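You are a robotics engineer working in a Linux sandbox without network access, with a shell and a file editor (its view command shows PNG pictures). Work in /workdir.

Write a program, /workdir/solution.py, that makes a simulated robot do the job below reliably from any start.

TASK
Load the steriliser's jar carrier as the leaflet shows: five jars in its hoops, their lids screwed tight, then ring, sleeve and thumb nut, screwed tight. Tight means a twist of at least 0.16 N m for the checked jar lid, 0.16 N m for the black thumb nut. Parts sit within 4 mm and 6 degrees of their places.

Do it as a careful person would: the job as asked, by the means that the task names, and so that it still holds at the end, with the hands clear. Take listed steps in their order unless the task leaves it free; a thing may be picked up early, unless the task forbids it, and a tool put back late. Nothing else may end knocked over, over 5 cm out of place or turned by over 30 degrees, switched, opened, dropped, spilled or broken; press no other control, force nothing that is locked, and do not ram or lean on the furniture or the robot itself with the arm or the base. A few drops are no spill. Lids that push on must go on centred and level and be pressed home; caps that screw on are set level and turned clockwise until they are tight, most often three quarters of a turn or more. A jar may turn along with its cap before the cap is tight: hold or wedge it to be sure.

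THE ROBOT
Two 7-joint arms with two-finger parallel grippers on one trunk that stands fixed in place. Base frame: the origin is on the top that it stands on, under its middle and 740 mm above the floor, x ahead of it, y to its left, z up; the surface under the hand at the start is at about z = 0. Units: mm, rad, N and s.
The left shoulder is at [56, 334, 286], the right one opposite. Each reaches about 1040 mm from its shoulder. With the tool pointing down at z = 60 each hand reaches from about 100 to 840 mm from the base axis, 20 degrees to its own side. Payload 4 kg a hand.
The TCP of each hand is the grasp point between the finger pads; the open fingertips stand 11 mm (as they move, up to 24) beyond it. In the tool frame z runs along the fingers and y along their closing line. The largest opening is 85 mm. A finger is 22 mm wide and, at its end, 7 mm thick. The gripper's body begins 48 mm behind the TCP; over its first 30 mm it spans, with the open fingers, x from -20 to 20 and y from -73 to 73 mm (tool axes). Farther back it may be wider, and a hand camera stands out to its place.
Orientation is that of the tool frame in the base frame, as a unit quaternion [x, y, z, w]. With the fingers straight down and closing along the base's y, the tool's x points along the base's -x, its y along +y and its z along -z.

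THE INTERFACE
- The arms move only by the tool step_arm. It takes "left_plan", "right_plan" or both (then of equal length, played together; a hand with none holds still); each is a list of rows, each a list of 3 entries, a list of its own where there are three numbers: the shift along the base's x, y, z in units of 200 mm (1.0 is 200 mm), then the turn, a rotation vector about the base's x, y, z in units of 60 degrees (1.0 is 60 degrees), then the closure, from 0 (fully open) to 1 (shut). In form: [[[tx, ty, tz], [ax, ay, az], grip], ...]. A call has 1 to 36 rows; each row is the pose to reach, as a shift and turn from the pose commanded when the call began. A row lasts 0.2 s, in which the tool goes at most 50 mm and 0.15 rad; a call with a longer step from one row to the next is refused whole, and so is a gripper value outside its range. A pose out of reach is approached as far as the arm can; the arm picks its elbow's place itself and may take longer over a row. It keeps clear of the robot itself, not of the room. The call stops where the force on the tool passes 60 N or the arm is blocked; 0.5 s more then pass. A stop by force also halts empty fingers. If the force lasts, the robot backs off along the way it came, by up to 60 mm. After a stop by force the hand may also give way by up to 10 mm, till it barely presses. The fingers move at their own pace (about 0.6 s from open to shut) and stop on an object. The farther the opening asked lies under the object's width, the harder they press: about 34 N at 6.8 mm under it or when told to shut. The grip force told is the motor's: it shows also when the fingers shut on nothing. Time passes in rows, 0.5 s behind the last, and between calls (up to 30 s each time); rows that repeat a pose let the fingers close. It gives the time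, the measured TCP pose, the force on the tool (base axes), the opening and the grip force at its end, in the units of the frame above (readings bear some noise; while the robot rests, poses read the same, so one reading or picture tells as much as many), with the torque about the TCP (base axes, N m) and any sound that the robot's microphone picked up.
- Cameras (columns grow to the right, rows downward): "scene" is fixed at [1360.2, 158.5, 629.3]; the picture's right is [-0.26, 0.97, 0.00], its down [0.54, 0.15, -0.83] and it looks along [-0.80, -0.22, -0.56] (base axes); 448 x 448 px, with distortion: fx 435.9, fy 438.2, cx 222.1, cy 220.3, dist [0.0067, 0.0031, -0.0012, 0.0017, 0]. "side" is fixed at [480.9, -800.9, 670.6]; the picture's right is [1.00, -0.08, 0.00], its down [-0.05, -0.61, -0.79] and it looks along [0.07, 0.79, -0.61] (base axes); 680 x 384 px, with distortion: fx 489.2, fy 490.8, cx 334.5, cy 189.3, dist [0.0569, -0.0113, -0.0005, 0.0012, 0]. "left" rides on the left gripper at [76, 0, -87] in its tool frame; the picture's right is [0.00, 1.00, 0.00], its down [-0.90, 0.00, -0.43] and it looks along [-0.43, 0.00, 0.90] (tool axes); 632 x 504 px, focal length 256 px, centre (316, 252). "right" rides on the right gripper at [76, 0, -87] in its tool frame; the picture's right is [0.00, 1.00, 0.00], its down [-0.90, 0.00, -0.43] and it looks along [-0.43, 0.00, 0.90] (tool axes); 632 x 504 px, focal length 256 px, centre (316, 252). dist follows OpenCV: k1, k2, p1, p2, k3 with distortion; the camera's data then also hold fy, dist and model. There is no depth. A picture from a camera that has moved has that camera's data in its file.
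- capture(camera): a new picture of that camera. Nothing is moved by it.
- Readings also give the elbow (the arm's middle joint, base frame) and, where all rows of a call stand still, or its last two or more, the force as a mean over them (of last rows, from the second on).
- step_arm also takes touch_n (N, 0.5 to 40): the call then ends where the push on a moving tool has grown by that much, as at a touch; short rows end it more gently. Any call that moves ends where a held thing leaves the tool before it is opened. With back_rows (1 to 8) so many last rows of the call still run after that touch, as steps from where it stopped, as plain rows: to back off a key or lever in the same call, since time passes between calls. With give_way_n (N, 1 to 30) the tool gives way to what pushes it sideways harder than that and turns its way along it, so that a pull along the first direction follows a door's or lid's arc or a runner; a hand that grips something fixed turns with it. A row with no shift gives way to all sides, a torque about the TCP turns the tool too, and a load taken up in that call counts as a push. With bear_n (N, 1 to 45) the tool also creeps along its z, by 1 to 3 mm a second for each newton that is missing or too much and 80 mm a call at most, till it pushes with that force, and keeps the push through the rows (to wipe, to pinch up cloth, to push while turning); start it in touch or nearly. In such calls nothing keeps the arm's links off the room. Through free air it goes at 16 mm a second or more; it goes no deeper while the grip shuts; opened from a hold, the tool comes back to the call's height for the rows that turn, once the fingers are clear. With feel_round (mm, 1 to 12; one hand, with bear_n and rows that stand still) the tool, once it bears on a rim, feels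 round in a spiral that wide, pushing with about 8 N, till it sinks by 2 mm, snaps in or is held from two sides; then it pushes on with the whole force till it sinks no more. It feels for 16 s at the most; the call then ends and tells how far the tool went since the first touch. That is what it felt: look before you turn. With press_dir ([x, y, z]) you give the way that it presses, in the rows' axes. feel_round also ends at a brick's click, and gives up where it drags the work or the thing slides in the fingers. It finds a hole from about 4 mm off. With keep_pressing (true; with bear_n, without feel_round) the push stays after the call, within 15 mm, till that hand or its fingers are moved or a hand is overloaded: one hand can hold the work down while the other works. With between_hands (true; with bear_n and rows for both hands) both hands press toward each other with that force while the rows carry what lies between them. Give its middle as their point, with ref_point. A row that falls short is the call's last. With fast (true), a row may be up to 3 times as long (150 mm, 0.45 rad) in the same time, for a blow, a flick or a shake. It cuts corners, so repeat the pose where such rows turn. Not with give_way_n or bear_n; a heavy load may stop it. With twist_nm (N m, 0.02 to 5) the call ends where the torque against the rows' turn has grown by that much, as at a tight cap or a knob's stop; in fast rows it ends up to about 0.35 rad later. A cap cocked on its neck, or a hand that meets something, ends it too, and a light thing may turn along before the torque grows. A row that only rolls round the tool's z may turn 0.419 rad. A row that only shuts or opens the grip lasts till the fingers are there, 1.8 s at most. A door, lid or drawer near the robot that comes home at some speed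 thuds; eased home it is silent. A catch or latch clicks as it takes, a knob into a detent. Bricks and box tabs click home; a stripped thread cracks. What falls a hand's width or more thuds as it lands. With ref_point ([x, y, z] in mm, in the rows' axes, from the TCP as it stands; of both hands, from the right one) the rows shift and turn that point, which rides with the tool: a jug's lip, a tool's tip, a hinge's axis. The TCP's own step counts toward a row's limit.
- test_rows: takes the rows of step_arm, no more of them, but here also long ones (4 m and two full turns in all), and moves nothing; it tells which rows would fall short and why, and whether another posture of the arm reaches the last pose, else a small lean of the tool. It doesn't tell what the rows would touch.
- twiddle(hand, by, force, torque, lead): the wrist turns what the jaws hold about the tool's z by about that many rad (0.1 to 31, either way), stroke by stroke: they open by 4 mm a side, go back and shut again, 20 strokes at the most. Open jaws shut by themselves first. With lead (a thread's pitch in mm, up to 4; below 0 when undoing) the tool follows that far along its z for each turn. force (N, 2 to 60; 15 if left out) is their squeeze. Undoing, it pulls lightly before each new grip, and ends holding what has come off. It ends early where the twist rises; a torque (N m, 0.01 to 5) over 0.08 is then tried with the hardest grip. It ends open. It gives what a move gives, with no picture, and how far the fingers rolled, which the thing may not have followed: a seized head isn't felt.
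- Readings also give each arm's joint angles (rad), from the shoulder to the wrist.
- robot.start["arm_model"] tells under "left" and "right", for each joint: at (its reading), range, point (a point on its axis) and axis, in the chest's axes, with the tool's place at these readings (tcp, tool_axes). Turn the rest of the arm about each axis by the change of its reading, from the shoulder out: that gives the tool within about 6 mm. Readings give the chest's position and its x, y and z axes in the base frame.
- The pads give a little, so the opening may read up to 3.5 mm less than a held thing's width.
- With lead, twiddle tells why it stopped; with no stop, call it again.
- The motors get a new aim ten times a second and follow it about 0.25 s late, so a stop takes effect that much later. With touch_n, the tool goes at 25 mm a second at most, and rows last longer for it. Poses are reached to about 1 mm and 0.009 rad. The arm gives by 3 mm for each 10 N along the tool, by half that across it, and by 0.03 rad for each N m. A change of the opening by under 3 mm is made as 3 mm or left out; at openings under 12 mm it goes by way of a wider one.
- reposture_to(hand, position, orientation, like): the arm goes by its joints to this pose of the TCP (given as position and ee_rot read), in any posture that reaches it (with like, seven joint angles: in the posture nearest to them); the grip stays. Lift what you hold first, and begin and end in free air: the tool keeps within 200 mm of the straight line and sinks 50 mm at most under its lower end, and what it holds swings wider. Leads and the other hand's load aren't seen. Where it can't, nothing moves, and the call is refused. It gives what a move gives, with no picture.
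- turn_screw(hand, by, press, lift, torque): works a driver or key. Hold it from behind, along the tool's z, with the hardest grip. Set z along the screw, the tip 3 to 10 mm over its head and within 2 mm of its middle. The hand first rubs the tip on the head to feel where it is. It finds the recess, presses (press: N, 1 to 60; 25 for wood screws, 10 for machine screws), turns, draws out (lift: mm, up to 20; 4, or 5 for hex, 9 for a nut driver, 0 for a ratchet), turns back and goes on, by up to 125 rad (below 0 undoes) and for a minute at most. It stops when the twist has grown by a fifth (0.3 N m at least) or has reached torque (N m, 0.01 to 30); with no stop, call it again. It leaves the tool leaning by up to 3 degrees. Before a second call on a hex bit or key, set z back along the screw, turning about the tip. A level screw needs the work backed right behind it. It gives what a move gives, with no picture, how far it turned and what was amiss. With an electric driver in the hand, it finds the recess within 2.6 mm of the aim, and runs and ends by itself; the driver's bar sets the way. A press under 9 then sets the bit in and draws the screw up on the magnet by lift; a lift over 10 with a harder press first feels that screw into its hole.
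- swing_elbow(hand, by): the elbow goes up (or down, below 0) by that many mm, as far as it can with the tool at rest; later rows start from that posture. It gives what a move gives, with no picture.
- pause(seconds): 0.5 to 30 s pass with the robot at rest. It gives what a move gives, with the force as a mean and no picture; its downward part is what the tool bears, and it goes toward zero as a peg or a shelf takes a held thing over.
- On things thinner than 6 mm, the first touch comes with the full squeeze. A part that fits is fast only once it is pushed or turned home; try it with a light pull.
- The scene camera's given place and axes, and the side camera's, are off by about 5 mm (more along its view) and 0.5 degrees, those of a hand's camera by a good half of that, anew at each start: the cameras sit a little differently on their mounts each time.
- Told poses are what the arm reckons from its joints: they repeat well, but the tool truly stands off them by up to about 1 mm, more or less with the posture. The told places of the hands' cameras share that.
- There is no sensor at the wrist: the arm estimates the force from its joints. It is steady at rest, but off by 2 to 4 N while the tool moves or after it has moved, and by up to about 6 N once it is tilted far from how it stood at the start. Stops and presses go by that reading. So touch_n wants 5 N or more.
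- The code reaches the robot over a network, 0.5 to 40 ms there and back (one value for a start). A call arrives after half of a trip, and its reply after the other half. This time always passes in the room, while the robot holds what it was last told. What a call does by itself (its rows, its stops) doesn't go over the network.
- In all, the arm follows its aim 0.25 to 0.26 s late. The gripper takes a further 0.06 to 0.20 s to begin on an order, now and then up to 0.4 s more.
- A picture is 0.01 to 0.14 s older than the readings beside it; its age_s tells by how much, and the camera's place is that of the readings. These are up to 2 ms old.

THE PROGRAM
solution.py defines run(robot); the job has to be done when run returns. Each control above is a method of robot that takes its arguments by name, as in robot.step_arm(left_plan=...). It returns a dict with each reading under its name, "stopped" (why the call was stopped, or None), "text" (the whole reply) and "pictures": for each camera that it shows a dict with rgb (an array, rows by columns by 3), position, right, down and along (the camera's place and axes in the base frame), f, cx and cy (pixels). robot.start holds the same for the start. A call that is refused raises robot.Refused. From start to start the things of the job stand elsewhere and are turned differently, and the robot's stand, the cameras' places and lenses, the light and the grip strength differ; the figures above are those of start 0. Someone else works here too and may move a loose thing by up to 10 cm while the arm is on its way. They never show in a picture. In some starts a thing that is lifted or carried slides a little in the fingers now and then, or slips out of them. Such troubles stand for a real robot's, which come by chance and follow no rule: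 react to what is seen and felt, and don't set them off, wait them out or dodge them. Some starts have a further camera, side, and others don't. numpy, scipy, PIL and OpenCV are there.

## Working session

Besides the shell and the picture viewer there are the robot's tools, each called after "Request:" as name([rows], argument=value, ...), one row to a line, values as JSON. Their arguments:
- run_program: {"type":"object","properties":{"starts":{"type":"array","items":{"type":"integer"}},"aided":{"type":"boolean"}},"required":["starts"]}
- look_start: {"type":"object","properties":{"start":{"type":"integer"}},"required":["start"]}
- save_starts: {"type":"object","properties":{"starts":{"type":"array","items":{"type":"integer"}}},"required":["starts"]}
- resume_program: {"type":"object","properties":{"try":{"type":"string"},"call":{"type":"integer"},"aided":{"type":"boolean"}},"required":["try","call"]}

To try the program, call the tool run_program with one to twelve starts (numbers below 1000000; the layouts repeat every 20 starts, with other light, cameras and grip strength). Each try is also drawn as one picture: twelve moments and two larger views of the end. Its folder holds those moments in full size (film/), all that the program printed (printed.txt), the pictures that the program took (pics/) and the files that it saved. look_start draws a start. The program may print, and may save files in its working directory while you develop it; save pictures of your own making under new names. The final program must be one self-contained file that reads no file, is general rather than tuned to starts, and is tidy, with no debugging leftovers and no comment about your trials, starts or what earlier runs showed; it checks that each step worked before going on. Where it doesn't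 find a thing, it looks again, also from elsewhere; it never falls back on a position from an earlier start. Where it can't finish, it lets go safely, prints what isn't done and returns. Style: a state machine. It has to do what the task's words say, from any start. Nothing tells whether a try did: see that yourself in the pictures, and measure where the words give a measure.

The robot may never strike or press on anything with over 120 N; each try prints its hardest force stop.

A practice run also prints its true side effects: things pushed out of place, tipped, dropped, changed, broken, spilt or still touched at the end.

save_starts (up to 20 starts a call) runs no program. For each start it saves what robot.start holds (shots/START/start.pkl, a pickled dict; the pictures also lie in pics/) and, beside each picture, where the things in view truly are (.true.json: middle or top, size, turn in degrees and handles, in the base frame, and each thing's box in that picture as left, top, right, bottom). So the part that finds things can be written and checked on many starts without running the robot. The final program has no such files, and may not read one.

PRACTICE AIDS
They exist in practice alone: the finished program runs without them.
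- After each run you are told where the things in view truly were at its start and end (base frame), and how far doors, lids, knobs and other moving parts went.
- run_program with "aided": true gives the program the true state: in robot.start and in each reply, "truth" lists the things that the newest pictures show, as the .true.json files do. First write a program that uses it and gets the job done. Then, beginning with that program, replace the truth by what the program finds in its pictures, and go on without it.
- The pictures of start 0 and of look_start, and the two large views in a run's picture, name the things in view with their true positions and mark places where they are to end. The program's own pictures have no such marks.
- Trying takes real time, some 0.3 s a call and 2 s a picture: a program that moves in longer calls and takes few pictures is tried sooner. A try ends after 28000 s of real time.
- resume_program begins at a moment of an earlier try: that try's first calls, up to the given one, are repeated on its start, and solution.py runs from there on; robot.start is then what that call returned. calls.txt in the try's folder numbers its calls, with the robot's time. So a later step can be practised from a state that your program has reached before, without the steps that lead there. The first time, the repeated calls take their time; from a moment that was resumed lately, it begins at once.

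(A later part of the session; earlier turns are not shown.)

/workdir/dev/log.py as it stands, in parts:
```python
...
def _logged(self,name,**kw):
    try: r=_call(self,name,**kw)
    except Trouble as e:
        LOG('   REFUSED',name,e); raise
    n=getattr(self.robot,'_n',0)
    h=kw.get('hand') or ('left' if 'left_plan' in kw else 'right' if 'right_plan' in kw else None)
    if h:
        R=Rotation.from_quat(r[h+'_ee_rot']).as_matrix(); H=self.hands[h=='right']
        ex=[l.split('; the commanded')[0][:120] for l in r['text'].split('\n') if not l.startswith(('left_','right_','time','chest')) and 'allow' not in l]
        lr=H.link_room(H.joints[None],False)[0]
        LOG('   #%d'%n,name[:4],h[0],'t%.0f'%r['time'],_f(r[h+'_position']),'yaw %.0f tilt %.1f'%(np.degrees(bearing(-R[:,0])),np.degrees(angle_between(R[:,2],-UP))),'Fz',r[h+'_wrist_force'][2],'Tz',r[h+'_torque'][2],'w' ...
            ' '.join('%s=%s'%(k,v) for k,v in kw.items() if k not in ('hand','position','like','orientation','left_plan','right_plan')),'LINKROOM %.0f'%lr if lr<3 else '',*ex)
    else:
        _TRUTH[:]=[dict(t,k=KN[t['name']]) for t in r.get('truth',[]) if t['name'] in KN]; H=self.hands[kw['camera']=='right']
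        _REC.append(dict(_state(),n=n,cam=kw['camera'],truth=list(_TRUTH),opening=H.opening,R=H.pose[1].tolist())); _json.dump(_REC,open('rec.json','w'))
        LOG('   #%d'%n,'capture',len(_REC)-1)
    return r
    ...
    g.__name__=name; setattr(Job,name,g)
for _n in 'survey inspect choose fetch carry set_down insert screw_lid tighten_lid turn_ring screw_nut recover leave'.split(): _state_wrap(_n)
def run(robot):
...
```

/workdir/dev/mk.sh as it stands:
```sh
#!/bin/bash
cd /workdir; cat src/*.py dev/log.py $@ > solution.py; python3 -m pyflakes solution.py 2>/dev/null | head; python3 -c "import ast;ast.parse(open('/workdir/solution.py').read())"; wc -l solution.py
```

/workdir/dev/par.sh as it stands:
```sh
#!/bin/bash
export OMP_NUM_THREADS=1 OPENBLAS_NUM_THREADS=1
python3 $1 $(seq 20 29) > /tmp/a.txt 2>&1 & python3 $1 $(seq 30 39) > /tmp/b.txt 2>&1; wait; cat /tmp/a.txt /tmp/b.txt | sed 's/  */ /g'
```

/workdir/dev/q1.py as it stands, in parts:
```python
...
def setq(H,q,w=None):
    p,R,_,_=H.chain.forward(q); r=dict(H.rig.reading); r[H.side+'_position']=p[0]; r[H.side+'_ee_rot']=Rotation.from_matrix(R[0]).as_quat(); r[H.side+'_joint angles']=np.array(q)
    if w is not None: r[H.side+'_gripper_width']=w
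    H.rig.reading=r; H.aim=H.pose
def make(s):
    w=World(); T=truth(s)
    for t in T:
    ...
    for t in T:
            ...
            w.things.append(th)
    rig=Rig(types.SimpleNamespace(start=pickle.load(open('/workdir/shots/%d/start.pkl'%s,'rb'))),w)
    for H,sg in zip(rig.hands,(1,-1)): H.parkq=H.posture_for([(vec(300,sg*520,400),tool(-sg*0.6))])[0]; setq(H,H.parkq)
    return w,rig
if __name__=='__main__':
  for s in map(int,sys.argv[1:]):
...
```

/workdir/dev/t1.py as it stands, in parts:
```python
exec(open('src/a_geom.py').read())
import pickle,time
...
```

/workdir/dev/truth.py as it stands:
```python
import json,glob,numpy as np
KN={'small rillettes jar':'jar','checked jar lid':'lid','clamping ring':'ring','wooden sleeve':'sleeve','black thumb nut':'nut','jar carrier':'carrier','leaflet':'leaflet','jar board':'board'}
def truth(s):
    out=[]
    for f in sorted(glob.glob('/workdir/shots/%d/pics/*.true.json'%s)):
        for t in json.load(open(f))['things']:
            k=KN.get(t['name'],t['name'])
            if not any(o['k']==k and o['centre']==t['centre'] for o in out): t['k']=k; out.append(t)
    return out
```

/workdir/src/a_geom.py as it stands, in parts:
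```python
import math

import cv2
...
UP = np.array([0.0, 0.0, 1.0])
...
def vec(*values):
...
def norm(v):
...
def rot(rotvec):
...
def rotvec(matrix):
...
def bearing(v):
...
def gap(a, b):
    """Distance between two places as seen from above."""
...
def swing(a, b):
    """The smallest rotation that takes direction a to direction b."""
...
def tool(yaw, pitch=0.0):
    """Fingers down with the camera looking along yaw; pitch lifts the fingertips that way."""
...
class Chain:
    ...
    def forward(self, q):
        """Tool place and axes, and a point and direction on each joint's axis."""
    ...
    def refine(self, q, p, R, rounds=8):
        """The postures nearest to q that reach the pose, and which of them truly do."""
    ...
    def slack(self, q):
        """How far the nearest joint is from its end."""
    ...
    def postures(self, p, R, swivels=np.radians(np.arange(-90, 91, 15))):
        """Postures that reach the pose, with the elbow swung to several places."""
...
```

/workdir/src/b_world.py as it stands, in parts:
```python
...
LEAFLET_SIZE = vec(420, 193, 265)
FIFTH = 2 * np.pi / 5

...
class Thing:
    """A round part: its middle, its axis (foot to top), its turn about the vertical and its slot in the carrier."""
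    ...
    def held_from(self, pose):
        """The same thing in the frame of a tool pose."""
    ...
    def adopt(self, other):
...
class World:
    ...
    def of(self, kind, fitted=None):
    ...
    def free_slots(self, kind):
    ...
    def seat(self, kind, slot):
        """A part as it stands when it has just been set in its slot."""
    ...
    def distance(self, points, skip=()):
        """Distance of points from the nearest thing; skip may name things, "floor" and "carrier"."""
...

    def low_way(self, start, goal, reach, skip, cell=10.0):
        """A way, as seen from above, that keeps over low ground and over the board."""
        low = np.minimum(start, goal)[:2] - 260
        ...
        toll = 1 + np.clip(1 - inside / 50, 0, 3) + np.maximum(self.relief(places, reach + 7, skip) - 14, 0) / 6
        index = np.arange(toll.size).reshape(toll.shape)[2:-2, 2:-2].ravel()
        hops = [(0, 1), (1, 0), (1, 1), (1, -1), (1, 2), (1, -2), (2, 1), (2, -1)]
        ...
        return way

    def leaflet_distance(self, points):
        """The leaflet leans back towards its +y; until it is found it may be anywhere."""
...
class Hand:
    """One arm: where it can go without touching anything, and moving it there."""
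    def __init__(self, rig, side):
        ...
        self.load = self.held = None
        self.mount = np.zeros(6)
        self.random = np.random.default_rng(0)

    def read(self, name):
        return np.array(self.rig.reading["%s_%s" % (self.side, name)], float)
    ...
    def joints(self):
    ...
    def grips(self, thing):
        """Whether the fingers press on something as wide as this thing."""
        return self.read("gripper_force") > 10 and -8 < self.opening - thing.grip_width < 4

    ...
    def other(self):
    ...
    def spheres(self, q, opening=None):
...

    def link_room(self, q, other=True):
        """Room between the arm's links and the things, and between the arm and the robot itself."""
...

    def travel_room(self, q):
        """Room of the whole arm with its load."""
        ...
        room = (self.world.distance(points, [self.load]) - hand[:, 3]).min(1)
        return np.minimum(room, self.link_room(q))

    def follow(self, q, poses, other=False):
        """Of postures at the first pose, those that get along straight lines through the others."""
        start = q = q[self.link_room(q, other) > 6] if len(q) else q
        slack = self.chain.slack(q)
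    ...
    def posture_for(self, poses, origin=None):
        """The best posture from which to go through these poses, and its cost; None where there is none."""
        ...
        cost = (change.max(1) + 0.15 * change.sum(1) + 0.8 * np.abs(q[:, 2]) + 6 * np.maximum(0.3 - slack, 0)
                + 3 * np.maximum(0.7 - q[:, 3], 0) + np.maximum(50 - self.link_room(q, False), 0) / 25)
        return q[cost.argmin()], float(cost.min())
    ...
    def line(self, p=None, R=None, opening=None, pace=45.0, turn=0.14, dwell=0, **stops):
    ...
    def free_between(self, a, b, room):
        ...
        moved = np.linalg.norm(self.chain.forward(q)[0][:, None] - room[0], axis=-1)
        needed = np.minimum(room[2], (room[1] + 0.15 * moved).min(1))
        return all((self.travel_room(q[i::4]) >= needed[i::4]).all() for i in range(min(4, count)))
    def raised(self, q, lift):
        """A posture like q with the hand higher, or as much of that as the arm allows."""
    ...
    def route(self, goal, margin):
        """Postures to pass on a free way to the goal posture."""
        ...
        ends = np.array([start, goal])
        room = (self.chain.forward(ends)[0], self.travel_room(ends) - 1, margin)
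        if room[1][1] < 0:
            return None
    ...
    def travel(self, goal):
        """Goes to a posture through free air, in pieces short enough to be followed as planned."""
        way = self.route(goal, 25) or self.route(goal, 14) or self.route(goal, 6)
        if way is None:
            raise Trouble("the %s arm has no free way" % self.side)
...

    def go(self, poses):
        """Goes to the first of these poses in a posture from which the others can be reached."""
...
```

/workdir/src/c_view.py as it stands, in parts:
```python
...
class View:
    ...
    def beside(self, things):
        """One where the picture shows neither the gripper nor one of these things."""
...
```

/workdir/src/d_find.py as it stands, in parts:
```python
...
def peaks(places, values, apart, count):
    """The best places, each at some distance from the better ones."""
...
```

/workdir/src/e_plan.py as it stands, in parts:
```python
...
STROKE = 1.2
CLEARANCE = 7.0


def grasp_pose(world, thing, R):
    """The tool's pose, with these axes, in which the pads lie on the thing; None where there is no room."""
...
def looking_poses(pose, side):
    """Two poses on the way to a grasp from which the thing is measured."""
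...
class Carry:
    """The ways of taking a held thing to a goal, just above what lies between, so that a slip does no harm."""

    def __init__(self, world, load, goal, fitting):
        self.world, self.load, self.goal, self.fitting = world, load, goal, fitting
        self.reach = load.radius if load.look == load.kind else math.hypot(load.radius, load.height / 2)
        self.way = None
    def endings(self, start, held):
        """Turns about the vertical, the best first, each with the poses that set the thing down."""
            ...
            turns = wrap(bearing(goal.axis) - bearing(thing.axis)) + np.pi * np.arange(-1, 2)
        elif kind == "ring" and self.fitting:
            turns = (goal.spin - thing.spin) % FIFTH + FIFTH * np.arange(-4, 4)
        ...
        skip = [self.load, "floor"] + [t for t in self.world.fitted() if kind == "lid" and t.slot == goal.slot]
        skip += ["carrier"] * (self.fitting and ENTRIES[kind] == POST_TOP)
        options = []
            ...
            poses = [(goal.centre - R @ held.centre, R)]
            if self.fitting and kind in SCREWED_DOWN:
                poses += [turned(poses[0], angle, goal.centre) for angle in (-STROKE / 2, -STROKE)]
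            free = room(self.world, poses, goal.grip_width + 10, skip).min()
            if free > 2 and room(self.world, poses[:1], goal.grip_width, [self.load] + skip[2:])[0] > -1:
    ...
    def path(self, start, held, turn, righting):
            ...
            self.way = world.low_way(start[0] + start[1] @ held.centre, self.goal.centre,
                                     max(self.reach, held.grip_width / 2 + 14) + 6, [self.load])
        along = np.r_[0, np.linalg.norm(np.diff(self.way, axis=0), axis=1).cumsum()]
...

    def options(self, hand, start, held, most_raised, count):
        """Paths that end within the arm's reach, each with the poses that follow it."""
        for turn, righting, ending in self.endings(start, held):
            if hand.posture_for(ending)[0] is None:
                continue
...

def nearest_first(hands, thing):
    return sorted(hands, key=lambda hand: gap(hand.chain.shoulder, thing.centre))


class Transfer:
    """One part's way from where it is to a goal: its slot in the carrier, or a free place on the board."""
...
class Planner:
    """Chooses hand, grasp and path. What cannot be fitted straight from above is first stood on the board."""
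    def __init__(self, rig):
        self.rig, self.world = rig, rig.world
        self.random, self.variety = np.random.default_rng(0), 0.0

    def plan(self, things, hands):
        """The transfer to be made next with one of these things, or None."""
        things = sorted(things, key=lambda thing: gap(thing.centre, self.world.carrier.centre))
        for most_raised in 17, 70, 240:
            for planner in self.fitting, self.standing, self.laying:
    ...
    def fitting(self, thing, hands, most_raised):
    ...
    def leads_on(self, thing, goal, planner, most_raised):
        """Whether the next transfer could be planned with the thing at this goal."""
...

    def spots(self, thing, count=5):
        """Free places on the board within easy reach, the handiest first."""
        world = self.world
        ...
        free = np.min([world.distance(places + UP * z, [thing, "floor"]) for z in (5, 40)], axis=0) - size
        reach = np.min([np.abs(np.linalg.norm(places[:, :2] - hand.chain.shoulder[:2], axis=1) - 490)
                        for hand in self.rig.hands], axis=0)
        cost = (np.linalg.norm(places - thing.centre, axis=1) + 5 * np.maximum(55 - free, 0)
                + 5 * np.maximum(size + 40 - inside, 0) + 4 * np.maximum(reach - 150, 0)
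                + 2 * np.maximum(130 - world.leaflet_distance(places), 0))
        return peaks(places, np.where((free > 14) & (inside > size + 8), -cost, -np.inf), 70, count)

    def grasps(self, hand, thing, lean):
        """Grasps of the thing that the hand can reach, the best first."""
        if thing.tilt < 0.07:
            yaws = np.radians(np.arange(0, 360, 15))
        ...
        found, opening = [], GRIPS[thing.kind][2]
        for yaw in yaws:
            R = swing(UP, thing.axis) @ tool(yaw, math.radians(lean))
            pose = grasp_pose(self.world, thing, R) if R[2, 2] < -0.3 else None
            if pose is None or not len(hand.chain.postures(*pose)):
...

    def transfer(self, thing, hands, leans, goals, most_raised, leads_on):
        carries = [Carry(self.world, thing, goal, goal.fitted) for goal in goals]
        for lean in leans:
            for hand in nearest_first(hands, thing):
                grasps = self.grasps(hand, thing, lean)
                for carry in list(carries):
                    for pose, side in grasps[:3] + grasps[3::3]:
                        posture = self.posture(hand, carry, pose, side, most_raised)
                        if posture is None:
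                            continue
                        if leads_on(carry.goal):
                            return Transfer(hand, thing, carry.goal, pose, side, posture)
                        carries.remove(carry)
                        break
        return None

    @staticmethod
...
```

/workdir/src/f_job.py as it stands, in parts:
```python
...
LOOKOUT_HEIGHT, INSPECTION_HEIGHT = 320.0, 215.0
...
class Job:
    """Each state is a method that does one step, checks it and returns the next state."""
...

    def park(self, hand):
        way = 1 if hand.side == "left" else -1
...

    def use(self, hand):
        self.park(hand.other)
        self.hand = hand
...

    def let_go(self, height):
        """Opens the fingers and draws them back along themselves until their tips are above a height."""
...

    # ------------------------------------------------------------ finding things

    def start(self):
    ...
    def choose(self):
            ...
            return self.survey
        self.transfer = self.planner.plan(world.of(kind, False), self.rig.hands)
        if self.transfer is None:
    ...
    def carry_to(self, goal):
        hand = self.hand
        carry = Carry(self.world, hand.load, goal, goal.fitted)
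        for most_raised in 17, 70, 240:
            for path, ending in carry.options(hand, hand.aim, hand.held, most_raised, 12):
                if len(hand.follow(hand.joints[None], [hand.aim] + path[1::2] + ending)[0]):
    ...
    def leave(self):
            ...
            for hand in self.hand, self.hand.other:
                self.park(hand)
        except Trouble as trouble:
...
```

```bash
cd /workdir && cat > dev/mock.py <<'EOF'
exec(open('/workdir/dev/q1.py').read().replace("__name__=='__main__'","False"))
class Mock:
    class Refused(Exception): pass
    def __init__(s,n):
        s.start=pickle.load(open('/workdir/shots/%d/start.pkl'%n,'rb')); s.w,_=make(n); s.t=0; s.n=0; s.warn=[]
    def rep(s,H,q,w=None,f=None,stopped=None,**k):
        p,R,_,_=H.chain.forward(q); d=H.side+'_'; s.n+=1
        r={d+'position':p[0],d+'ee_rot':Rotation.from_matrix(R[0]).as_quat(),d+'joint angles':np.array(q),'stopped':stopped}
        if w is not None: r[d+'gripper_width']=w; r[d+'gripper_force']=f
        r.update({d+a:b for a,b in k.items()}); return r
    def reposture_to(s,hand,position,orientation,like):
        H=s.job.rig.hands[hand=='right']; s.t+=1+3*np.abs(H.joints-like).max(); return s.rep(H,np.array(like))
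    def twiddle(s,hand,**k): H=s.job.rig.hands[hand=='right']; return s.rep(H,H.joints,47,0,'rose to the torque asked for')
    def step_arm(s,left_plan=None,right_plan=None,**k):
        H=s.job.rig.hands[left_plan is None]; rows=left_plan or right_plan; p0,R0=H.aim; q=H.joints; last=(p0,R0); st=None
        for sh,tu,g in rows:
            pose=(p0+200*np.array(sh),rot(np.array(tu)*np.pi/3)@R0); d=rotvec(pose[1]@last[1].T)
            assert norm(pose[0]-last[0])<=50 and (norm(d)<=0.15 or norm(d)<=.419 and norm(np.cross(d,R0[:,2]))<0.005),(pose,last); last=pose
            q1,ok=H.chain.refine(q,*pose,15)
            if ok[0] and H.chain.slack(q1)[0]>0: q=q1[0]
            else: s.warn.append('REACH %s'%s.now); break
        s.t+=0.5+0.2*len(rows); w=85*(1-g); f=0
        if k.get('touch_n')==6: q=H.chain.refine(q,last[0]+UP*(7 if s.now!='insert' else 5),last[1])[0][0]; st='force changed'
        for t in s.job.world.things:
            tip=last[0]+last[1][:,2]*16
            if w<t.grip_width and s.now!='tighten_lid' and norm(np.cross(tip-t.centre,t.axis))<12 and abs((tip-t.centre)@t.axis)<t.height/2+3 and abs(w+8-t.grip_width)<3.5: w=t.grip_width; f=34
        return s.rep(H,q,w,f,st,wrist_force=[0,0,max(0,111-last[0][2])*1.8],torque=[0,0,0.25*(abs(w-32)<1)])
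def _parts(world,views):
    if not world.things: world.things=M.w.things
def _furn(world,views): world.board,world.leaflet,world.pegs=M.w.board,M.w.leaflet,M.w.pegs
def _loc(world,views): world.carrier,world.post=M.w.carrier,M.w.post
find_parts,find_furniture,locate_carrier=_parts,_furn,_loc
track_carrier=read_carrier=lambda *a:None
calibrate=lambda v,c:c
search_parts=lambda w,k,v,c,o,around,r:[Thing(k,M.job.thing.centre,M.job.thing.axis,M.job.thing.spin)]
measure_held=lambda t,v,R:(t,1)
Hand.look=lambda self:types.SimpleNamespace(mount=self.mount)
for _n in 'survey inspect choose fetch carry set_down insert screw_lid tighten_lid turn_ring screw_nut recover leave'.split():
    def _w(name,f):
        def g(self): M.now=name; M.seq.append(name[:2]+self.hand.side[0].upper()); return f(self)
        g.__name__=name; setattr(Job,name,g)
    _w(_n,getattr(Job,_n))
for s in map(int,sys.argv[1:]):
    t0=time.time(); M=Mock(s%20); M.seq=[]; M.job=Job(M); M.job.run()
    print(s%20,'sim %.0f calls %d cpu %.0f transfers %d troubles %d'%(M.t,M.n,time.time()-t0,M.job.transfers,M.job.troubles),M.warn[:5],flush=True)
EOF
OMP_NUM_THREADS=1 timeout 500 python3 dev/mock.py 0 2>&1 | tail -30
```

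```text
insert: the jar is not seen in the fingers
insert: the jar is not seen in the fingers
insert: the jar is not seen in the fingers
insert: the jar is not seen in the fingers
insert: the jar is not seen in the fingers
Not done: 5 jar not fitted, 5 lid not fitted, 1 ring not fitted, 1 sleeve not fitted, 1 nut not fitted
0 sim 538 calls 136 cpu 10 transfers 5 troubles 5 []
```

```bash
cd /workdir && python3 - <<'EOF'
p='dev/mock.py'; s=open(p).read()
s=s.replace("        return s.rep(H,q,w,f,st,","        if H.load is not None and w<H.load.grip_width: w=H.load.grip_width; f=34\n        return s.rep(H,q,w,f,st,")
open(p,'w').write(s)
EOF
timeout 570 dev/par.sh dev/mock.py | grep -v "is loaded" | cut -c1-200 | head -70
```

```text
0 sim 710 calls 415 cpu 23 transfers 17 troubles 0 []
1 sim 778 calls 435 cpu 40 transfers 18 troubles 0 []
2 sim 626 calls 388 cpu 73 transfers 15 troubles 0 []
3 sim 616 calls 397 cpu 18 transfers 17 troubles 0 []
4 sim 654 calls 400 cpu 20 transfers 16 troubles 0 []
5 sim 650 calls 400 cpu 27 transfers 16 troubles 0 []
Not done: 1 lid not fitted, 1 ring not fitted, 1 sleeve not fitted, 1 nut not fitted
6 sim 548 calls 290 cpu 178 transfers 9 troubles 0 []
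7 sim 654 calls 385 cpu 17 transfers 14 troubles 0 []
8 sim 679 calls 398 cpu 15 transfers 16 troubles 0 []
9 sim 677 calls 411 cpu 25 transfers 17 troubles 0 []
fetch: the left arm has no free way
fetch: the left arm has no free way
choose: the left arm has no free way
10 sim 878 calls 464 cpu 25 transfers 21 troubles 3 []
11 sim 701 calls 404 cpu 23 transfers 16 troubles 0 []
12 sim 645 calls 390 cpu 47 transfers 15 troubles 0 []
13 sim 596 calls 373 cpu 18 transfers 14 troubles 0 []
14 sim 689 calls 406 cpu 22 transfers 16 troubles 0 []
15 sim 619 calls 382 cpu 28 transfers 15 troubles 0 []
choose: the left arm has no free way
survey: the left arm has no free way
survey: the left arm has no free way
survey: the left arm has no free way
survey: the left arm has no free way
survey: the left arm has no free way
survey: the left arm has no free way
survey: the left arm has no free way
survey: the left arm has no free way
survey: the left arm has no free way
survey: the left arm has no free way
survey: the left arm has no free way
survey: the left arm has no free way
survey: the left arm has no free way
survey: the left arm has no free way
survey: the left arm has no free way
survey: the left arm has no free way
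survey: the left arm has no free way
survey: the left arm has no free way
survey: the left arm has no free way
survey: the left arm has no free way
survey: the left arm has no free way
survey: the left arm has no free way
survey: the left arm has no free way
survey: the left arm has no free way
survey: the left arm has no free way
survey: the left arm has no free way
survey: the left arm has no free way
survey: the left arm has no free way
survey: the left arm has no free way
leave: the left arm has no free way
Not done: 1 jar not fitted, 5 lid not fitted, 1 ring not fitted, 1 sleeve not fitted, 1 nut not fitted
16 sim 270 calls 129 cpu 47 transfers 6 troubles 30 ['REACH set_down', 'REACH recover', 'REACH recover', 'REACH recover', 'REACH recover']
17 sim 647 calls 409 cpu 18 transfers 18 troubles 0 []
fetch: the left arm has no free way
fetch: the left arm has no free way
fetch: the left arm has no free way
fetch: the left arm has no free way
fetch: the left arm has no free way
fetch: the left arm has no free way
fetch: the left arm has no free way
fetch: the left arm has no free way
fetch: the left arm has no free way
fetch: the left arm has no free way
fetch: the left arm has no free way
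fetch: the left arm has no free way
fetch: the left arm has no free way
fetch: the left arm has no free way
fetch: the left arm has no free way
fetch: the left arm has no free way
```

```bash
cd /workdir && python3 - <<'EOF'
p='src/b_world.py'; s=open(p).read()
a=s.index('    def link_room('); b=s.index('    def travel_room(')
s=s[:a]+'''    def link_room(self, q, beside=None):
        """Room from the arm's links to the things and to the robot itself, the other arm being parked or beside."""
        hand, hand_radii, links, radii = self.spheres(q)
        room = (self.world.distance(links[:, 6:]) - radii[6:]).min(1)
        big = hand_radii >= 15
        moving, moving_radii = np.hstack([links[:, 6:], hand[:, big]]), np.r_[radii[6:], hand_radii[big]]
        own = np.linalg.norm(moving[:, 11:, None] - links[:, None, :8], axis=-1) - moving_radii[11:, None] - radii[:8]
        theirs, _, their_links, _ = self.other.spheres(self.other.parked if beside is None else beside)
        fixed = np.vstack([their_links[0], theirs[0, big]])
        fixed_radii = np.r_[radii[:6] - 10, radii[6:] + 25, hand_radii[big] + 25]
        apart = np.linalg.norm(moving[:, :, None] - fixed, axis=-1) - moving_radii[:, None] - fixed_radii
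        return np.minimum(room, np.minimum(own.min((1, 2)) + 10, apart.min((1, 2))))

'''+s[b:]
s=s.replace('return np.minimum(room, self.link_room(q))','return np.minimum(room, self.link_room(q, self.other.joints))')
s=s.replace('def follow(self, q, poses, other=False):','def follow(self, q, poses):').replace('self.link_room(q, other)','self.link_room(q)').replace('self.link_room(q, False)','self.link_room(q)')
s=s.replace('''        self.mount = np.zeros(6)
''','''        self.mount = np.zeros(6)
        way = 1 if side == "left" else -1
        self.parked = min(self.chain.postures(vec(300, 520 * way, 400), tool(-0.6 * way)), key=lambda q: abs(q[2]))
''')
s=s.replace('''    def go(self, poses):''','''    def park(self):
        if np.abs(self.joints - self.parked).max() > 0.1:
            self.travel(self.parked)

    def go(self, poses):''')
open(p,'w').write(s)
p='src/f_job.py'; s=open(p).read()
a=s.index('    def park(self, hand):'); b=s.index('    def use(self')
s=s[:a]+s[b:]
s=s.replace('self.park(hand.other)','hand.other.park()').replace('self.park(hand)','hand.park()')
open(p,'w').write(s)
p='dev/log.py'; s=open(p).read()
s=s.replace('H.link_room(H.joints[None],False)','H.link_room(H.joints[None],H.other.joints)')
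open(p,'w').write(s)
p='dev/q1.py'; s=open(p).read()
s=s.replace("for H,sg in zip(rig.hands,(1,-1)): H.parkq=H.posture_for([(vec(300,sg*520,400),tool(-sg*0.6))])[0]; setq(H,H.parkq)","for H in rig.hands: setq(H,H.parked)")
open(p,'w').write(s)
EOF
cat > dev/q2.py <<'EOF'
exec(open('/workdir/dev/q1.py').read().replace("__name__=='__main__'","False"))
for s in map(int,sys.argv[1:]):
    s%=20; w,rig=make(s); P=Planner(rig)
    for i,j in enumerate(w.of('jar')): j.adopt(w.seat('jar',i)); j.slot=i
    lid=w.of('lid')[0]; o=[]
    for i in range(5):
        g=w.seat('lid',i); c=Carry(w,lid,g,True); pose=(lid.centre+UP*17,tool(0)); l=Thing('lid',lid.centre); E=c.endings(pose,l.held_from(pose))
        o.append('%.0f:%d/%s'%(w.leaflet_distance(g.centre[None])[0],len(E),','.join(str(sum(H.posture_for(e[2])[0] is not None for e in E)) for H in rig.hands)))
    print(s,*o)
EOF
dev/par.sh dev/q2.py
```

```text
0 133:15/15,15 173:13/13,13 231:14/14,14 228:12/11,12 167:9/9,9
1 134:15/15,15 167:13/13,13 228:14/14,14 233:12/12,12 175:9/9,7
2 150:12/12,12 194:12/12,12 250:15/13,15 240:12/12,12 178:12/12,12
3 136:15/15,15 176:13/13,13 234:14/14,14 230:12/11,12 169:9/9,8
4 156:15/15,15 193:13/13,13 253:14/14,14 252:12/11,12 192:9/9,9
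5 149:12/12,12 181:13/13,13 242:14/13,14 249:15/15,15 191:9/9,9
6 150:15/15,15 183:12/12,12 244:15/12,15 249:10/10,8 190:12/12,12
7 143:15/15,15 181:13/13,13 240:14/14,14 239:12/11,12 179:9/9,9
8 120:15/15,15 157:13/13,13 217:14/14,14 217:12/11,12 157:9/9,9
9 123:12/12,12 160:15/12,15 219:14/14,14 219:10/10,10 160:12/12,12
10 142:15/15,15 178:13/13,13 238:14/14,14 239:12/11,12 180:9/9,9
11 151:15/15,15 190:13/13,13 249:14/14,14 247:12/11,12 186:9/9,9
12 125:15/15,15 157:12/12,12 218:15/12,15 224:10/10,10 167:12/12,12
13 150:15/15,15 184:12/12,12 244:15/13,15 248:10/10,9 189:12/12,12
14 160:15/15,15 189:13/13,13 251:14/14,14 260:12/11,12 203:9/9,9
15 129:15/15,15 167:12/12,12 226:15/12,15 225:10/10,9 165:12/12,12
16 149:15/15,15 185:13/13,13 245:14/14,14 245:12/11,12 185:9/9,9
17 287:15/14,15 259:13/13,12 196:14/14,14 180:12/12,12 232:9/9,9
18 124:15/15,15 163:13/13,13 222:14/14,14 218:12/12,12 158:9/9,9
19 156:15/15,15 201:13/13,13 256:14/13,14 245:12/11,12 183:9/9,9
```

```bash
cd /workdir && cat > dev/q3.py <<'EOF'
exec(open('/workdir/dev/q1.py').read().replace("__name__=='__main__'","False"))
s=int(sys.argv[1]); w,rig=make(s); P=Planner(rig)
for i,j in enumerate(w.of('jar')): j.adopt(w.seat('jar',i)); j.slot=i
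while w.free_slots('lid'):
    tr=None
    for t in sorted(w.of('lid',False),key=lambda t:gap(t.centre,w.carrier.centre)):
        tr=P.fitting(t,rig.hands,17)
        if tr: break
    if not tr: break
    print(tr.thing,tr.hand.side,tr.goal); tr.thing.adopt(tr.goal); tr.thing.slot=tr.goal.slot
print(w.carrier,w.leaflet,w.of('lid',False),w.free_slots('lid'))
for t in w.of('lid',False):
  if t.tilt>0.1: t.adopt(Thing('lid',P.spots(t)[0]+UP*5.25)); print(t)
  for H in rig.hands:
    G=P.grasps(H,t,0); g=w.seat('lid',w.free_slots('lid')[0]); c=Carry(w,t,g,True); print(H.side,len(G),g)
    for pose,side in G[:2]:
        for path,e in c.options(H,pose,t.held_from(pose),240,4):
            poses=looking_poses(pose,side)+[pose]+path[1::2]+e; q=H.chain.postures(*poses[0]); n=[len(H.follow(q,poses[:k])[0]) for k in range(1,len(poses)+1)]
            k=n.index(0) if 0 in n else -1; Q=H.chain.postures(*poses[k]); print(n[::3],poses[k][0].round(),len(Q),H.link_room(Q).round() if len(Q) else '',round(np.degrees(bearing(-poses[k][1][:,0]))))
EOF
python3 dev/q3.py 6 | cut -c1-220
```

```text
lid at (480.0, -310.0, 17.2), tilted 0 deg right lid at (419.0, -130.0, 85.5), tilted 0 deg
lid at (669.0, -187.0, 17.2), tilted 0 deg right lid at (464.6, -192.8, 85.5), tilted 0 deg
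lid at (655.0, 0.0, 17.2), tilted 0 deg left lid at (464.6, -67.2, 85.5), tilted 0 deg
lid at (655.0, 85.0, 17.2), tilted 0 deg left lid at (538.4, -91.2, 85.5), tilted 0 deg
(485.0, -130.0), turned 180.0 deg (185.0, -43.0), turned 94.0 deg [lid at (562.0, 231.0, 12.6), tilted 17 deg] [2]
lid at (640.0, 165.0, 17.2), tilted 0 deg
left 24 lid at (538.4, -168.8, 85.5), tilted 0 deg
[13, 13, 13, 0, 0, 0] [ 645. -140.   42.] 0  -165
[13, 13, 13, 0, 0, 0] [ 645. -140.   42.] 0  -152
[13, 13, 6, 0, 0, 0] [639. -89.  42.] 10 [54. 56. 56. 56. 54. 52. 49. 44. 39. 34.] -18
[13, 13, 13, 0, 0, 0] [ 645. -140.   42.] 0  -177
[13, 13, 13, 0, 0, 0] [ 645. -140.   42.] 0  -162
[13, 13, 13, 0, 0, 0] [ 645. -140.   42.] 0  -150
[13, 11, 4, 0, 0, 0] [639. -89.  42.] 13 [54. 56. 56. 56. 54. 52. 49. 44. 39. 34. 29. 24. 20.] -13
[13, 13, 13, 0, 0, 0] [ 642. -105.   42.] 13 [44. 45. 45. 45. 44. 43. 41. 39. 36. 33. 30. 28. 26.] -163
right 0 lid at (538.4, -168.8, 85.5), tilted 0 deg
```

```bash
cd /workdir && python3 - <<'EOF'
p='src/b_world.py'; s=open(p).read()
s=s.replace('''    def low_way(self, start, goal, reach, skip, cell=10.0):
        """A way, as seen from above, that keeps over low ground and over the board."""''','''    def low_way(self, start, goal, reach, skip, shoulder, cell=10.0):
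        """A way, as seen from above, that keeps over low ground, over the board and within an arm's reach."""''')
s=s.replace('''        index = np.arange(toll.size)''','''        farthest = max(EASY_REACH, gap(start, shoulder), gap(goal, shoulder))
        toll += np.maximum(np.linalg.norm(places - shoulder[:2], axis=-1) - farthest, 0)
        index = np.arange(toll.size)''')
s=s.replace("FIFTH = 2 * np.pi / 5","EASY_REACH = 695.0\nFIFTH = 2 * np.pi / 5")
open(p,'w').write(s)
p='src/e_plan.py'; s=open(p).read()
s=s.replace('''    def __init__(self, world, load, goal, fitting):
        self.world, self.load, self.goal, self.fitting = world, load, goal, fitting
''','''    def __init__(self, hand, load, goal):
        self.hand, self.world, self.load, self.goal = hand, hand.world, load, goal
''').replace('self.fitting:','goal.fitted:').replace('(self.fitting and','(goal.fitted and').replace('if self.fitting and','if goal.fitted and')
s=s.replace('''                                     max(self.reach, held.grip_width / 2 + 14) + 6, [self.load])''','''                                     max(self.reach, held.grip_width / 2 + 14) + 6, [self.load],
                                     self.hand.chain.shoulder)''')
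s=s.replace('def options(self, hand, start,','def options(self, start,').replace('if hand.posture_for(ending)[0] is None','if self.hand.posture_for(ending)[0] is None')
a=s.index('    def transfer(self')
s=s[:a]+'''    def transfer(self, thing, hands, leans, goals, most_raised, leads_on):
        carries = [Carry(hand, thing, goal) for hand in hands for goal in goals]
        dead_ends = []
        for lean in leans:
            for hand in nearest_first(hands, thing):
                grasps = self.grasps(hand, thing, lean)
                for carry in (carry for carry in carries if carry.hand is hand and carry.goal not in dead_ends):
                    for pose, side in grasps[:3] + grasps[3::4]:
                        posture = carry.posture(pose, side, most_raised)
                        if posture is not None and leads_on(carry.goal):
                            return Transfer(hand, thing, carry.goal, pose, side, posture)
                        if posture is not None:
                            dead_ends.append(carry.goal)
                            break
        return None
'''
s=s.replace('''

def nearest_first''','''
    def posture(self, grasp, side, most_raised):
        """The posture at the first look from which the whole transfer can be made, or None."""
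        for path, ending in self.options(grasp, self.load.held_from(grasp), most_raised, 4):
            posture = self.hand.posture_for(looking_poses(grasp, side) + [grasp] + path[1::2] + ending)[0]
            if posture is not None:
                return posture
        return None


def nearest_first''',1)
a=s.index('        reach = np.min([np.abs('); b=s.index('    def grasps(')
s=s[:a]+'''        cost = (np.linalg.norm(places - thing.centre, axis=1) + 5 * np.maximum(55 - free, 0)
                + 5 * np.maximum(size + 40 - inside, 0) + 2 * np.maximum(130 - world.leaflet_distance(places), 0))
        cost[(free < 14) | (inside < size + 8)] = np.inf
        strain = [4 * np.maximum(np.abs(np.linalg.norm(places[:, :2] - hand.chain.shoulder[:2], axis=1) - 490) - 150, 0)
                  for hand in self.rig.hands]
        return [*peaks(places, -cost - np.minimum(*strain), 70, 3), *peaks(places, -cost - np.maximum(*strain), 70, 3)]

'''+s[b:]
s=s.replace('def spots(self, thing, count=5):','def spots(self, thing):').replace('Free places on the board within easy reach, the handiest first.','Free places on the board: the handiest for one arm, then the handiest for both.')
open(p,'w').write(s)
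p='src/f_job.py'; s=open(p).read()
s=s.replace('Carry(self.world, hand.load, goal, goal.fitted)','Carry(hand, hand.load, goal)').replace('carry.options(hand, hand.aim','carry.options(hand.aim')
open(p,'w').write(s)
EOF
timeout 570 dev/par.sh dev/mock.py | grep -v "is loaded" | uniq -c | cut -c1-200 | head -50
```

```text
      1 0 sim 710 calls 415 cpu 20 transfers 17 troubles 0 []
      1 1 sim 723 calls 423 cpu 22 transfers 18 troubles 0 []
      1 2 sim 600 calls 370 cpu 35 transfers 14 troubles 0 []
      1 3 sim 615 calls 397 cpu 18 transfers 17 troubles 0 []
      1 4 sim 654 calls 400 cpu 20 transfers 16 troubles 0 []
      1 5 sim 673 calls 399 cpu 26 transfers 16 troubles 0 []
      1 6 sim 571 calls 365 cpu 25 transfers 14 troubles 0 []
      1 7 sim 654 calls 385 cpu 20 transfers 14 troubles 0 []
      1 8 sim 675 calls 398 cpu 18 transfers 16 troubles 0 []
      1 9 sim 653 calls 403 cpu 22 transfers 17 troubles 0 []
      1 choose: the left arm has no free way
      1 10 sim 784 calls 444 cpu 18 transfers 19 troubles 1 []
      1 11 sim 701 calls 404 cpu 21 transfers 16 troubles 0 []
      1 12 sim 622 calls 377 cpu 24 transfers 14 troubles 0 []
      1 13 sim 634 calls 387 cpu 40 transfers 15 troubles 0 []
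      1 14 sim 691 calls 406 cpu 21 transfers 16 troubles 0 []
      1 15 sim 619 calls 382 cpu 25 transfers 15 troubles 0 []
      1 choose: the left arm has no free way
     29 survey: the left arm has no free way
      1 leave: the left arm has no free way
      1 Not done: 1 jar not fitted, 5 lid not fitted, 1 ring not fitted, 1 sleeve not fitted, 1 nut not fitted
      1 16 sim 270 calls 129 cpu 45 transfers 6 troubles 30 ['REACH set_down', 'REACH recover', 'REACH recover', 'REACH recover', 'REACH recover']
      1 17 sim 647 calls 409 cpu 19 transfers 18 troubles 0 []
      1 18 sim 728 calls 434 cpu 28 transfers 20 troubles 0 ['REACH set_down', 'REACH set_down']
      1 19 sim 686 calls 410 cpu 39 transfers 17 troubles 0 []
```

```bash
cd /workdir && cat > dev/m2.py <<'EOF'
src=open('/workdir/dev/mock.py').read().split('for s in map(int')[0]; exec(src)
M=Mock(int(sys.argv[1])); M.seq=[]; M.job=Job(M)
_r=Hand.route
def r(self,goal,margin):
    w=_r(self,goal,margin)
    if w is None and margin==6:
        q=self.joints[None]; print(M.seq[-8:],M.job.transfer.thing,self.pose[0],self.pose[1][:,2],q,'slack',self.chain.slack(q),'room',self.travel_room(q),self.link_room(q),self.travel_room(goal[None]))
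        for l in (20,60,120,200): u=self.raised(q[0],l); print(l,u,self.chain.forward(u)[0],self.travel_room(np.linspace(q[0],u,6)))
        raise SystemExit
    return w
Hand.route=r; M.job.run()
EOF
python3 dev/m2.py 16; python3 dev/m2.py 10
```

```text
['feR', 'caR', 'seR', 'chR', 'feL', 'caL', 'seL', 'chL'] jar at (335.9, -243.5, 45.0), tilted 0 deg [ 239.   -130.67   92.97] [ 0.62 -0.72 -0.31] [[ 1.39  1.16 -0.28  2.48 -0.71 -1.79 -0.1 ]] slack [0.05] room [-5.24] [-5.24] [88.41]
20 [ 1.39  1.12 -0.28  2.48 -0.71 -1.79 -0.1 ] [[ 240.31 -137.95  112.75]] [-5.24 -5.31 -5.37 -5.4  -5.43 -5.43]
60 [ 1.39  1.04 -0.28  2.48 -0.71 -1.79 -0.1 ] [[ 242.5  -150.13  153.14]] [-5.24 -5.4  -5.42 -5.28 -5.   -4.58]
120 [ 1.39  0.91 -0.28  2.48 -0.71 -1.79 -0.1 ] [[ 244.69 -162.28  215.25]] [-5.24 -5.42 -5.   -4.04 -2.6  -0.73]
200 [ 1.39  0.75 -0.28  2.48 -0.71 -1.79 -0.1 ] [[ 245.5  -166.82  299.53]] [-5.24 -5.2  -3.61 -0.73  3.17  7.88]
['feR', 'caR', 'seR', 'chR', 'feL', 'caL', 'seL', 'chL'] jar at (314.8, -222.3, 45.0), tilted 0 deg [ 139.27 -206.23  101.89] [ 0.95 -0.09 -0.31] [[ 1.76  1.19 -0.37  1.42  1.38  1.71 -2.67]] slack [0.33] room [-32.81] [-32.81] [95.74]
20 [ 1.76  1.15 -0.38  1.43  1.38  1.72 -2.65] [[ 139.27 -206.23  121.89]] [-32.81 -32.52 -32.22 -31.9  -31.58 -31.25]
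60 [ 1.75  1.07 -0.39  1.44  1.36  1.74 -2.59] [[ 139.28 -206.22  161.91]] [-32.81 -31.9  -30.9  -29.81 -28.61 -27.39]
120 [ 1.74  0.96 -0.41  1.44  1.35  1.78 -2.49] [[ 139.27 -206.23  221.89]] [-32.81 -30.9  -28.68 -26.74 -26.84 -26.53]
200 [ 1.74  0.84 -0.42  1.4   1.34  1.84 -2.33] [[ 139.27 -206.22  301.89]] [-32.81 -29.57 -25.51 -25.09 -23.62 -21.95]
```

```bash
cd /workdir && python3 - <<'EOF'
p='src/e_plan.py'; s=open(p).read()
a=s.index('    def plan(self'); b=s.index('    def spots(self')
s=s[:a]+'''    def plan(self, things):
        """The transfer to be made next with one of these things, or None; awkward ones are tried last."""
        things = sorted(things, key=lambda thing: gap(thing.centre, self.world.carrier.centre))
        for self.effort in range(len(RAISES)):
            for planner in self.fitting, self.standing, self.laying:
                for thing in things:
                    transfer = planner(thing)
                    if not transfer and thing.look == "lying sleeve":
                        thing.axis = -thing.axis
                        transfer = planner(thing)
                    if transfer:
                        return transfer
        return None

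    def hands_for(self, thing):
        """The hands that may take a thing, the nearer first."""
        near, far = sorted(self.rig.hands, key=lambda hand: gap(hand.chain.shoulder, thing.centre))
        farther = gap(far.chain.shoulder, thing.centre) - gap(near.chain.shoulder, thing.centre)
        return [near, far] if farther < 230 or self.effort else [near]

    def fitting(self, thing):
        if thing.tilt > 0.07:
            return None
        goals = [self.world.seat(thing.kind, slot) for slot in self.world.free_slots(thing.kind)]
        first = self.world.leaflet.centre if thing.kind == "jar" else self.hands_for(thing)[0].chain.shoulder
        return self.transfer(thing, [0], sorted(goals, key=lambda goal: gap(goal.centre, first)), None)

    def standing(self, thing):
        goals = [Thing(thing.kind, spot + UP * thing.height / 2) for spot in self.spots(thing)]
        leans = [0, 15, 30, 45, 60] if thing.look == thing.kind else [45, 60, 72][:2 + self.effort]
        return self.transfer(thing, leans, goals, self.fitting)

    def laying(self, thing):
        """A lying thing that cannot be stood up where it is is first laid somewhere handier."""
        if thing.look == thing.kind:
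            return None
        shoulder = self.hands_for(thing)[0].chain.shoulder
        goals = [Thing(thing.kind, spot + UP * thing.radius, way * np.cross(UP, spot - shoulder))
                 for spot in self.spots(thing) for way in (1, -1)]
        return self.transfer(thing, [90, 105, 120, 135], goals, self.standing)

    def leads_on(self, thing, goal, planner):
        """Whether the next transfer could be planned with the thing at this goal."""
        present = Thing(thing.kind, thing.centre, thing.axis, thing.spin)
        thing.adopt(goal)
        try:
            return planner(thing) is not None
        finally:
            thing.adopt(present)

'''+s[b:]
a=s.index('    def transfer(self')
s=s[:a]+'''    def transfer(self, thing, leans, goals, next_planner):
        """The first workable transfer, with the least lean of the hand against the thing's axis."""
        hands, dead_ends = self.hands_for(thing), []
        carries = [Carry(hand, thing, goal) for hand in hands for goal in goals]
        for lean in leans:
            for hand in hands:
                grasps = self.grasps(hand, thing, lean)
                for carry in (carry for carry in carries if carry.hand is hand and carry.goal not in dead_ends):
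                    for pose, side in grasps[:3] + grasps[3::4]:
                        posture = carry.posture(pose, side, RAISES[self.effort])
                        if posture is None:
                            continue
                        if next_planner is None or self.leads_on(thing, carry.goal, next_planner):
                            return Transfer(hand, thing, carry.goal, pose, side, posture)
                        dead_ends.append(carry.goal)
                        break
        return None
'''
s=s.replace('''        for yaw in yaws:
            R = swing(UP, thing.axis) @ tool(yaw, math.radians(lean))
''','''        for yaw, pitch in itertools.product(yaws, {lean, -lean}):
            R = swing(UP, thing.axis) @ tool(yaw, math.radians(pitch))
''')
a=s.index('def nearest_first'); b=s.index('class Transfer:')
s=s[:a]+s[b:]
s=s.replace('np.random.default_rng(0), 0.0\n','np.random.default_rng(0), 0.0\n        self.effort = 0\n')
s=s.replace('CLEARANCE = 7.0\n','CLEARANCE = 7.0\nRAISES = 17, 70, 240\nRETREAT = 55.0\n')
s=s.replace('''            free = room(self.world, poses, goal.grip_width + 10, skip).min()''','''            poses.append((poses[-1][0] - RETREAT * R[:, 2], poses[-1][1]))
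            free = room(self.world, poses, goal.grip_width + 10, skip).min()''')
s=s.replace('''        strain = [4 * np.maximum(np.abs(np.linalg.norm(places[:, :2] - hand.chain.shoulder[:2], axis=1) - 490) - 150, 0)
                  for hand in self.rig.hands]
''','''        reaches = [np.linalg.norm(places[:, :2] - hand.chain.shoulder[:2], axis=1) for hand in self.rig.hands]
        strain = [4 * np.maximum(np.maximum(400 - reach, reach - 640), 0) for reach in reaches]
''')
open(p,'w').write(s)
p='src/a_geom.py'; s=open(p).read()
s=s.replace('import math\n','import itertools\nimport math\n',1)
open(p,'w').write(s)
p='src/f_job.py'; s=open(p).read()
s=s.replace('world.of(kind, False), self.rig.hands)','world.of(kind, False))').replace('for most_raised in 17, 70, 240:','for most_raised in RAISES:')
a=s.index('    def let_go('); b=s.index('    # ------------------------------------------------------------ finding things')
s=s[:a]+'''    def let_go(self):
        """Opens the fingers and draws them back along themselves, and off the post if they are round that."""
        hand, post = self.hand, self.world.post
        if hand.read("gripper_force") > 5:
            hand.line(opening=hand.opening + 13, dwell=1, twist_nm=2)
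        hand.load = None
        p = hand.aim[0] - RETREAT * hand.aim[1][:, 2]
        if post is not None and gap(p, post) < 30:
            p[2] = max(p[2], INSPECTION_HEIGHT)
        if hand.line(p, pace=30, twist_nm=2):
            hand.line(p, pace=30, twist_nm=2)

'''+s[b:]
import re
s=re.sub(r'self\.let_go\(.+\)\n','self.let_go()\n',s)
open(p,'w').write(s)
p='src/b_world.py'; s=open(p).read()
s=s.replace('''        needed = np.minimum(room[2], (room[1] + 0.15 * moved).min(1))''','''        needed = np.minimum(room[2], (room[1] + 0.025 * min(room[2], 6) * moved).min(1))''')
s=s.replace('''self.travel_room(ends) - 1, margin)
        if room[1][1] < 0:''','''self.travel_room(ends) - (1 if margin > 2 else 5), margin)
        if room[1][1] < -4 * (margin <= 2):''')
s=s.replace('''        way = self.route(goal, 25) or self.route(goal, 14) or self.route(goal, 6)
''','''        way = self.route(goal, 25) or self.route(goal, 14) or self.route(goal, 6) or self.route(goal, 1)
''')
open(p,'w').write(s)
EOF
timeout 570 dev/par.sh dev/mock.py | grep -v "is loaded" | uniq -c | cut -c1-200 | head -50
```

```text
      1 0 sim 650 calls 414 cpu 22 transfers 18 troubles 0 []
      1 1 sim 729 calls 427 cpu 25 transfers 18 troubles 0 []
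      1 2 sim 600 calls 369 cpu 40 transfers 14 troubles 0 []
      1 3 sim 610 calls 396 cpu 20 transfers 17 troubles 0 []
      1 4 sim 634 calls 403 cpu 22 transfers 17 troubles 0 []
      1 5 sim 654 calls 400 cpu 28 transfers 17 troubles 0 []
      1 6 sim 570 calls 364 cpu 29 transfers 14 troubles 0 ['REACH leave']
      1 7 sim 613 calls 383 cpu 24 transfers 15 troubles 0 []
      1 8 sim 677 calls 416 cpu 25 transfers 18 troubles 0 []
      1 9 sim 644 calls 407 cpu 23 transfers 18 troubles 0 []
      1 10 sim 693 calls 426 cpu 21 transfers 19 troubles 0 []
      1 11 sim 647 calls 403 cpu 24 transfers 17 troubles 0 []
      1 12 sim 616 calls 377 cpu 26 transfers 14 troubles 0 ['REACH leave']
      1 13 sim 609 calls 384 cpu 44 transfers 15 troubles 0 []
      1 14 sim 641 calls 401 cpu 23 transfers 17 troubles 0 []
      1 15 sim 622 calls 381 cpu 28 transfers 15 troubles 0 []
      1 16 sim 683 calls 416 cpu 42 transfers 18 troubles 0 []
      1 17 sim 652 calls 414 cpu 21 transfers 19 troubles 0 []
      1 18 sim 683 calls 427 cpu 29 transfers 20 troubles 0 []
      1 19 sim 616 calls 399 cpu 21 transfers 17 troubles 0 []
```

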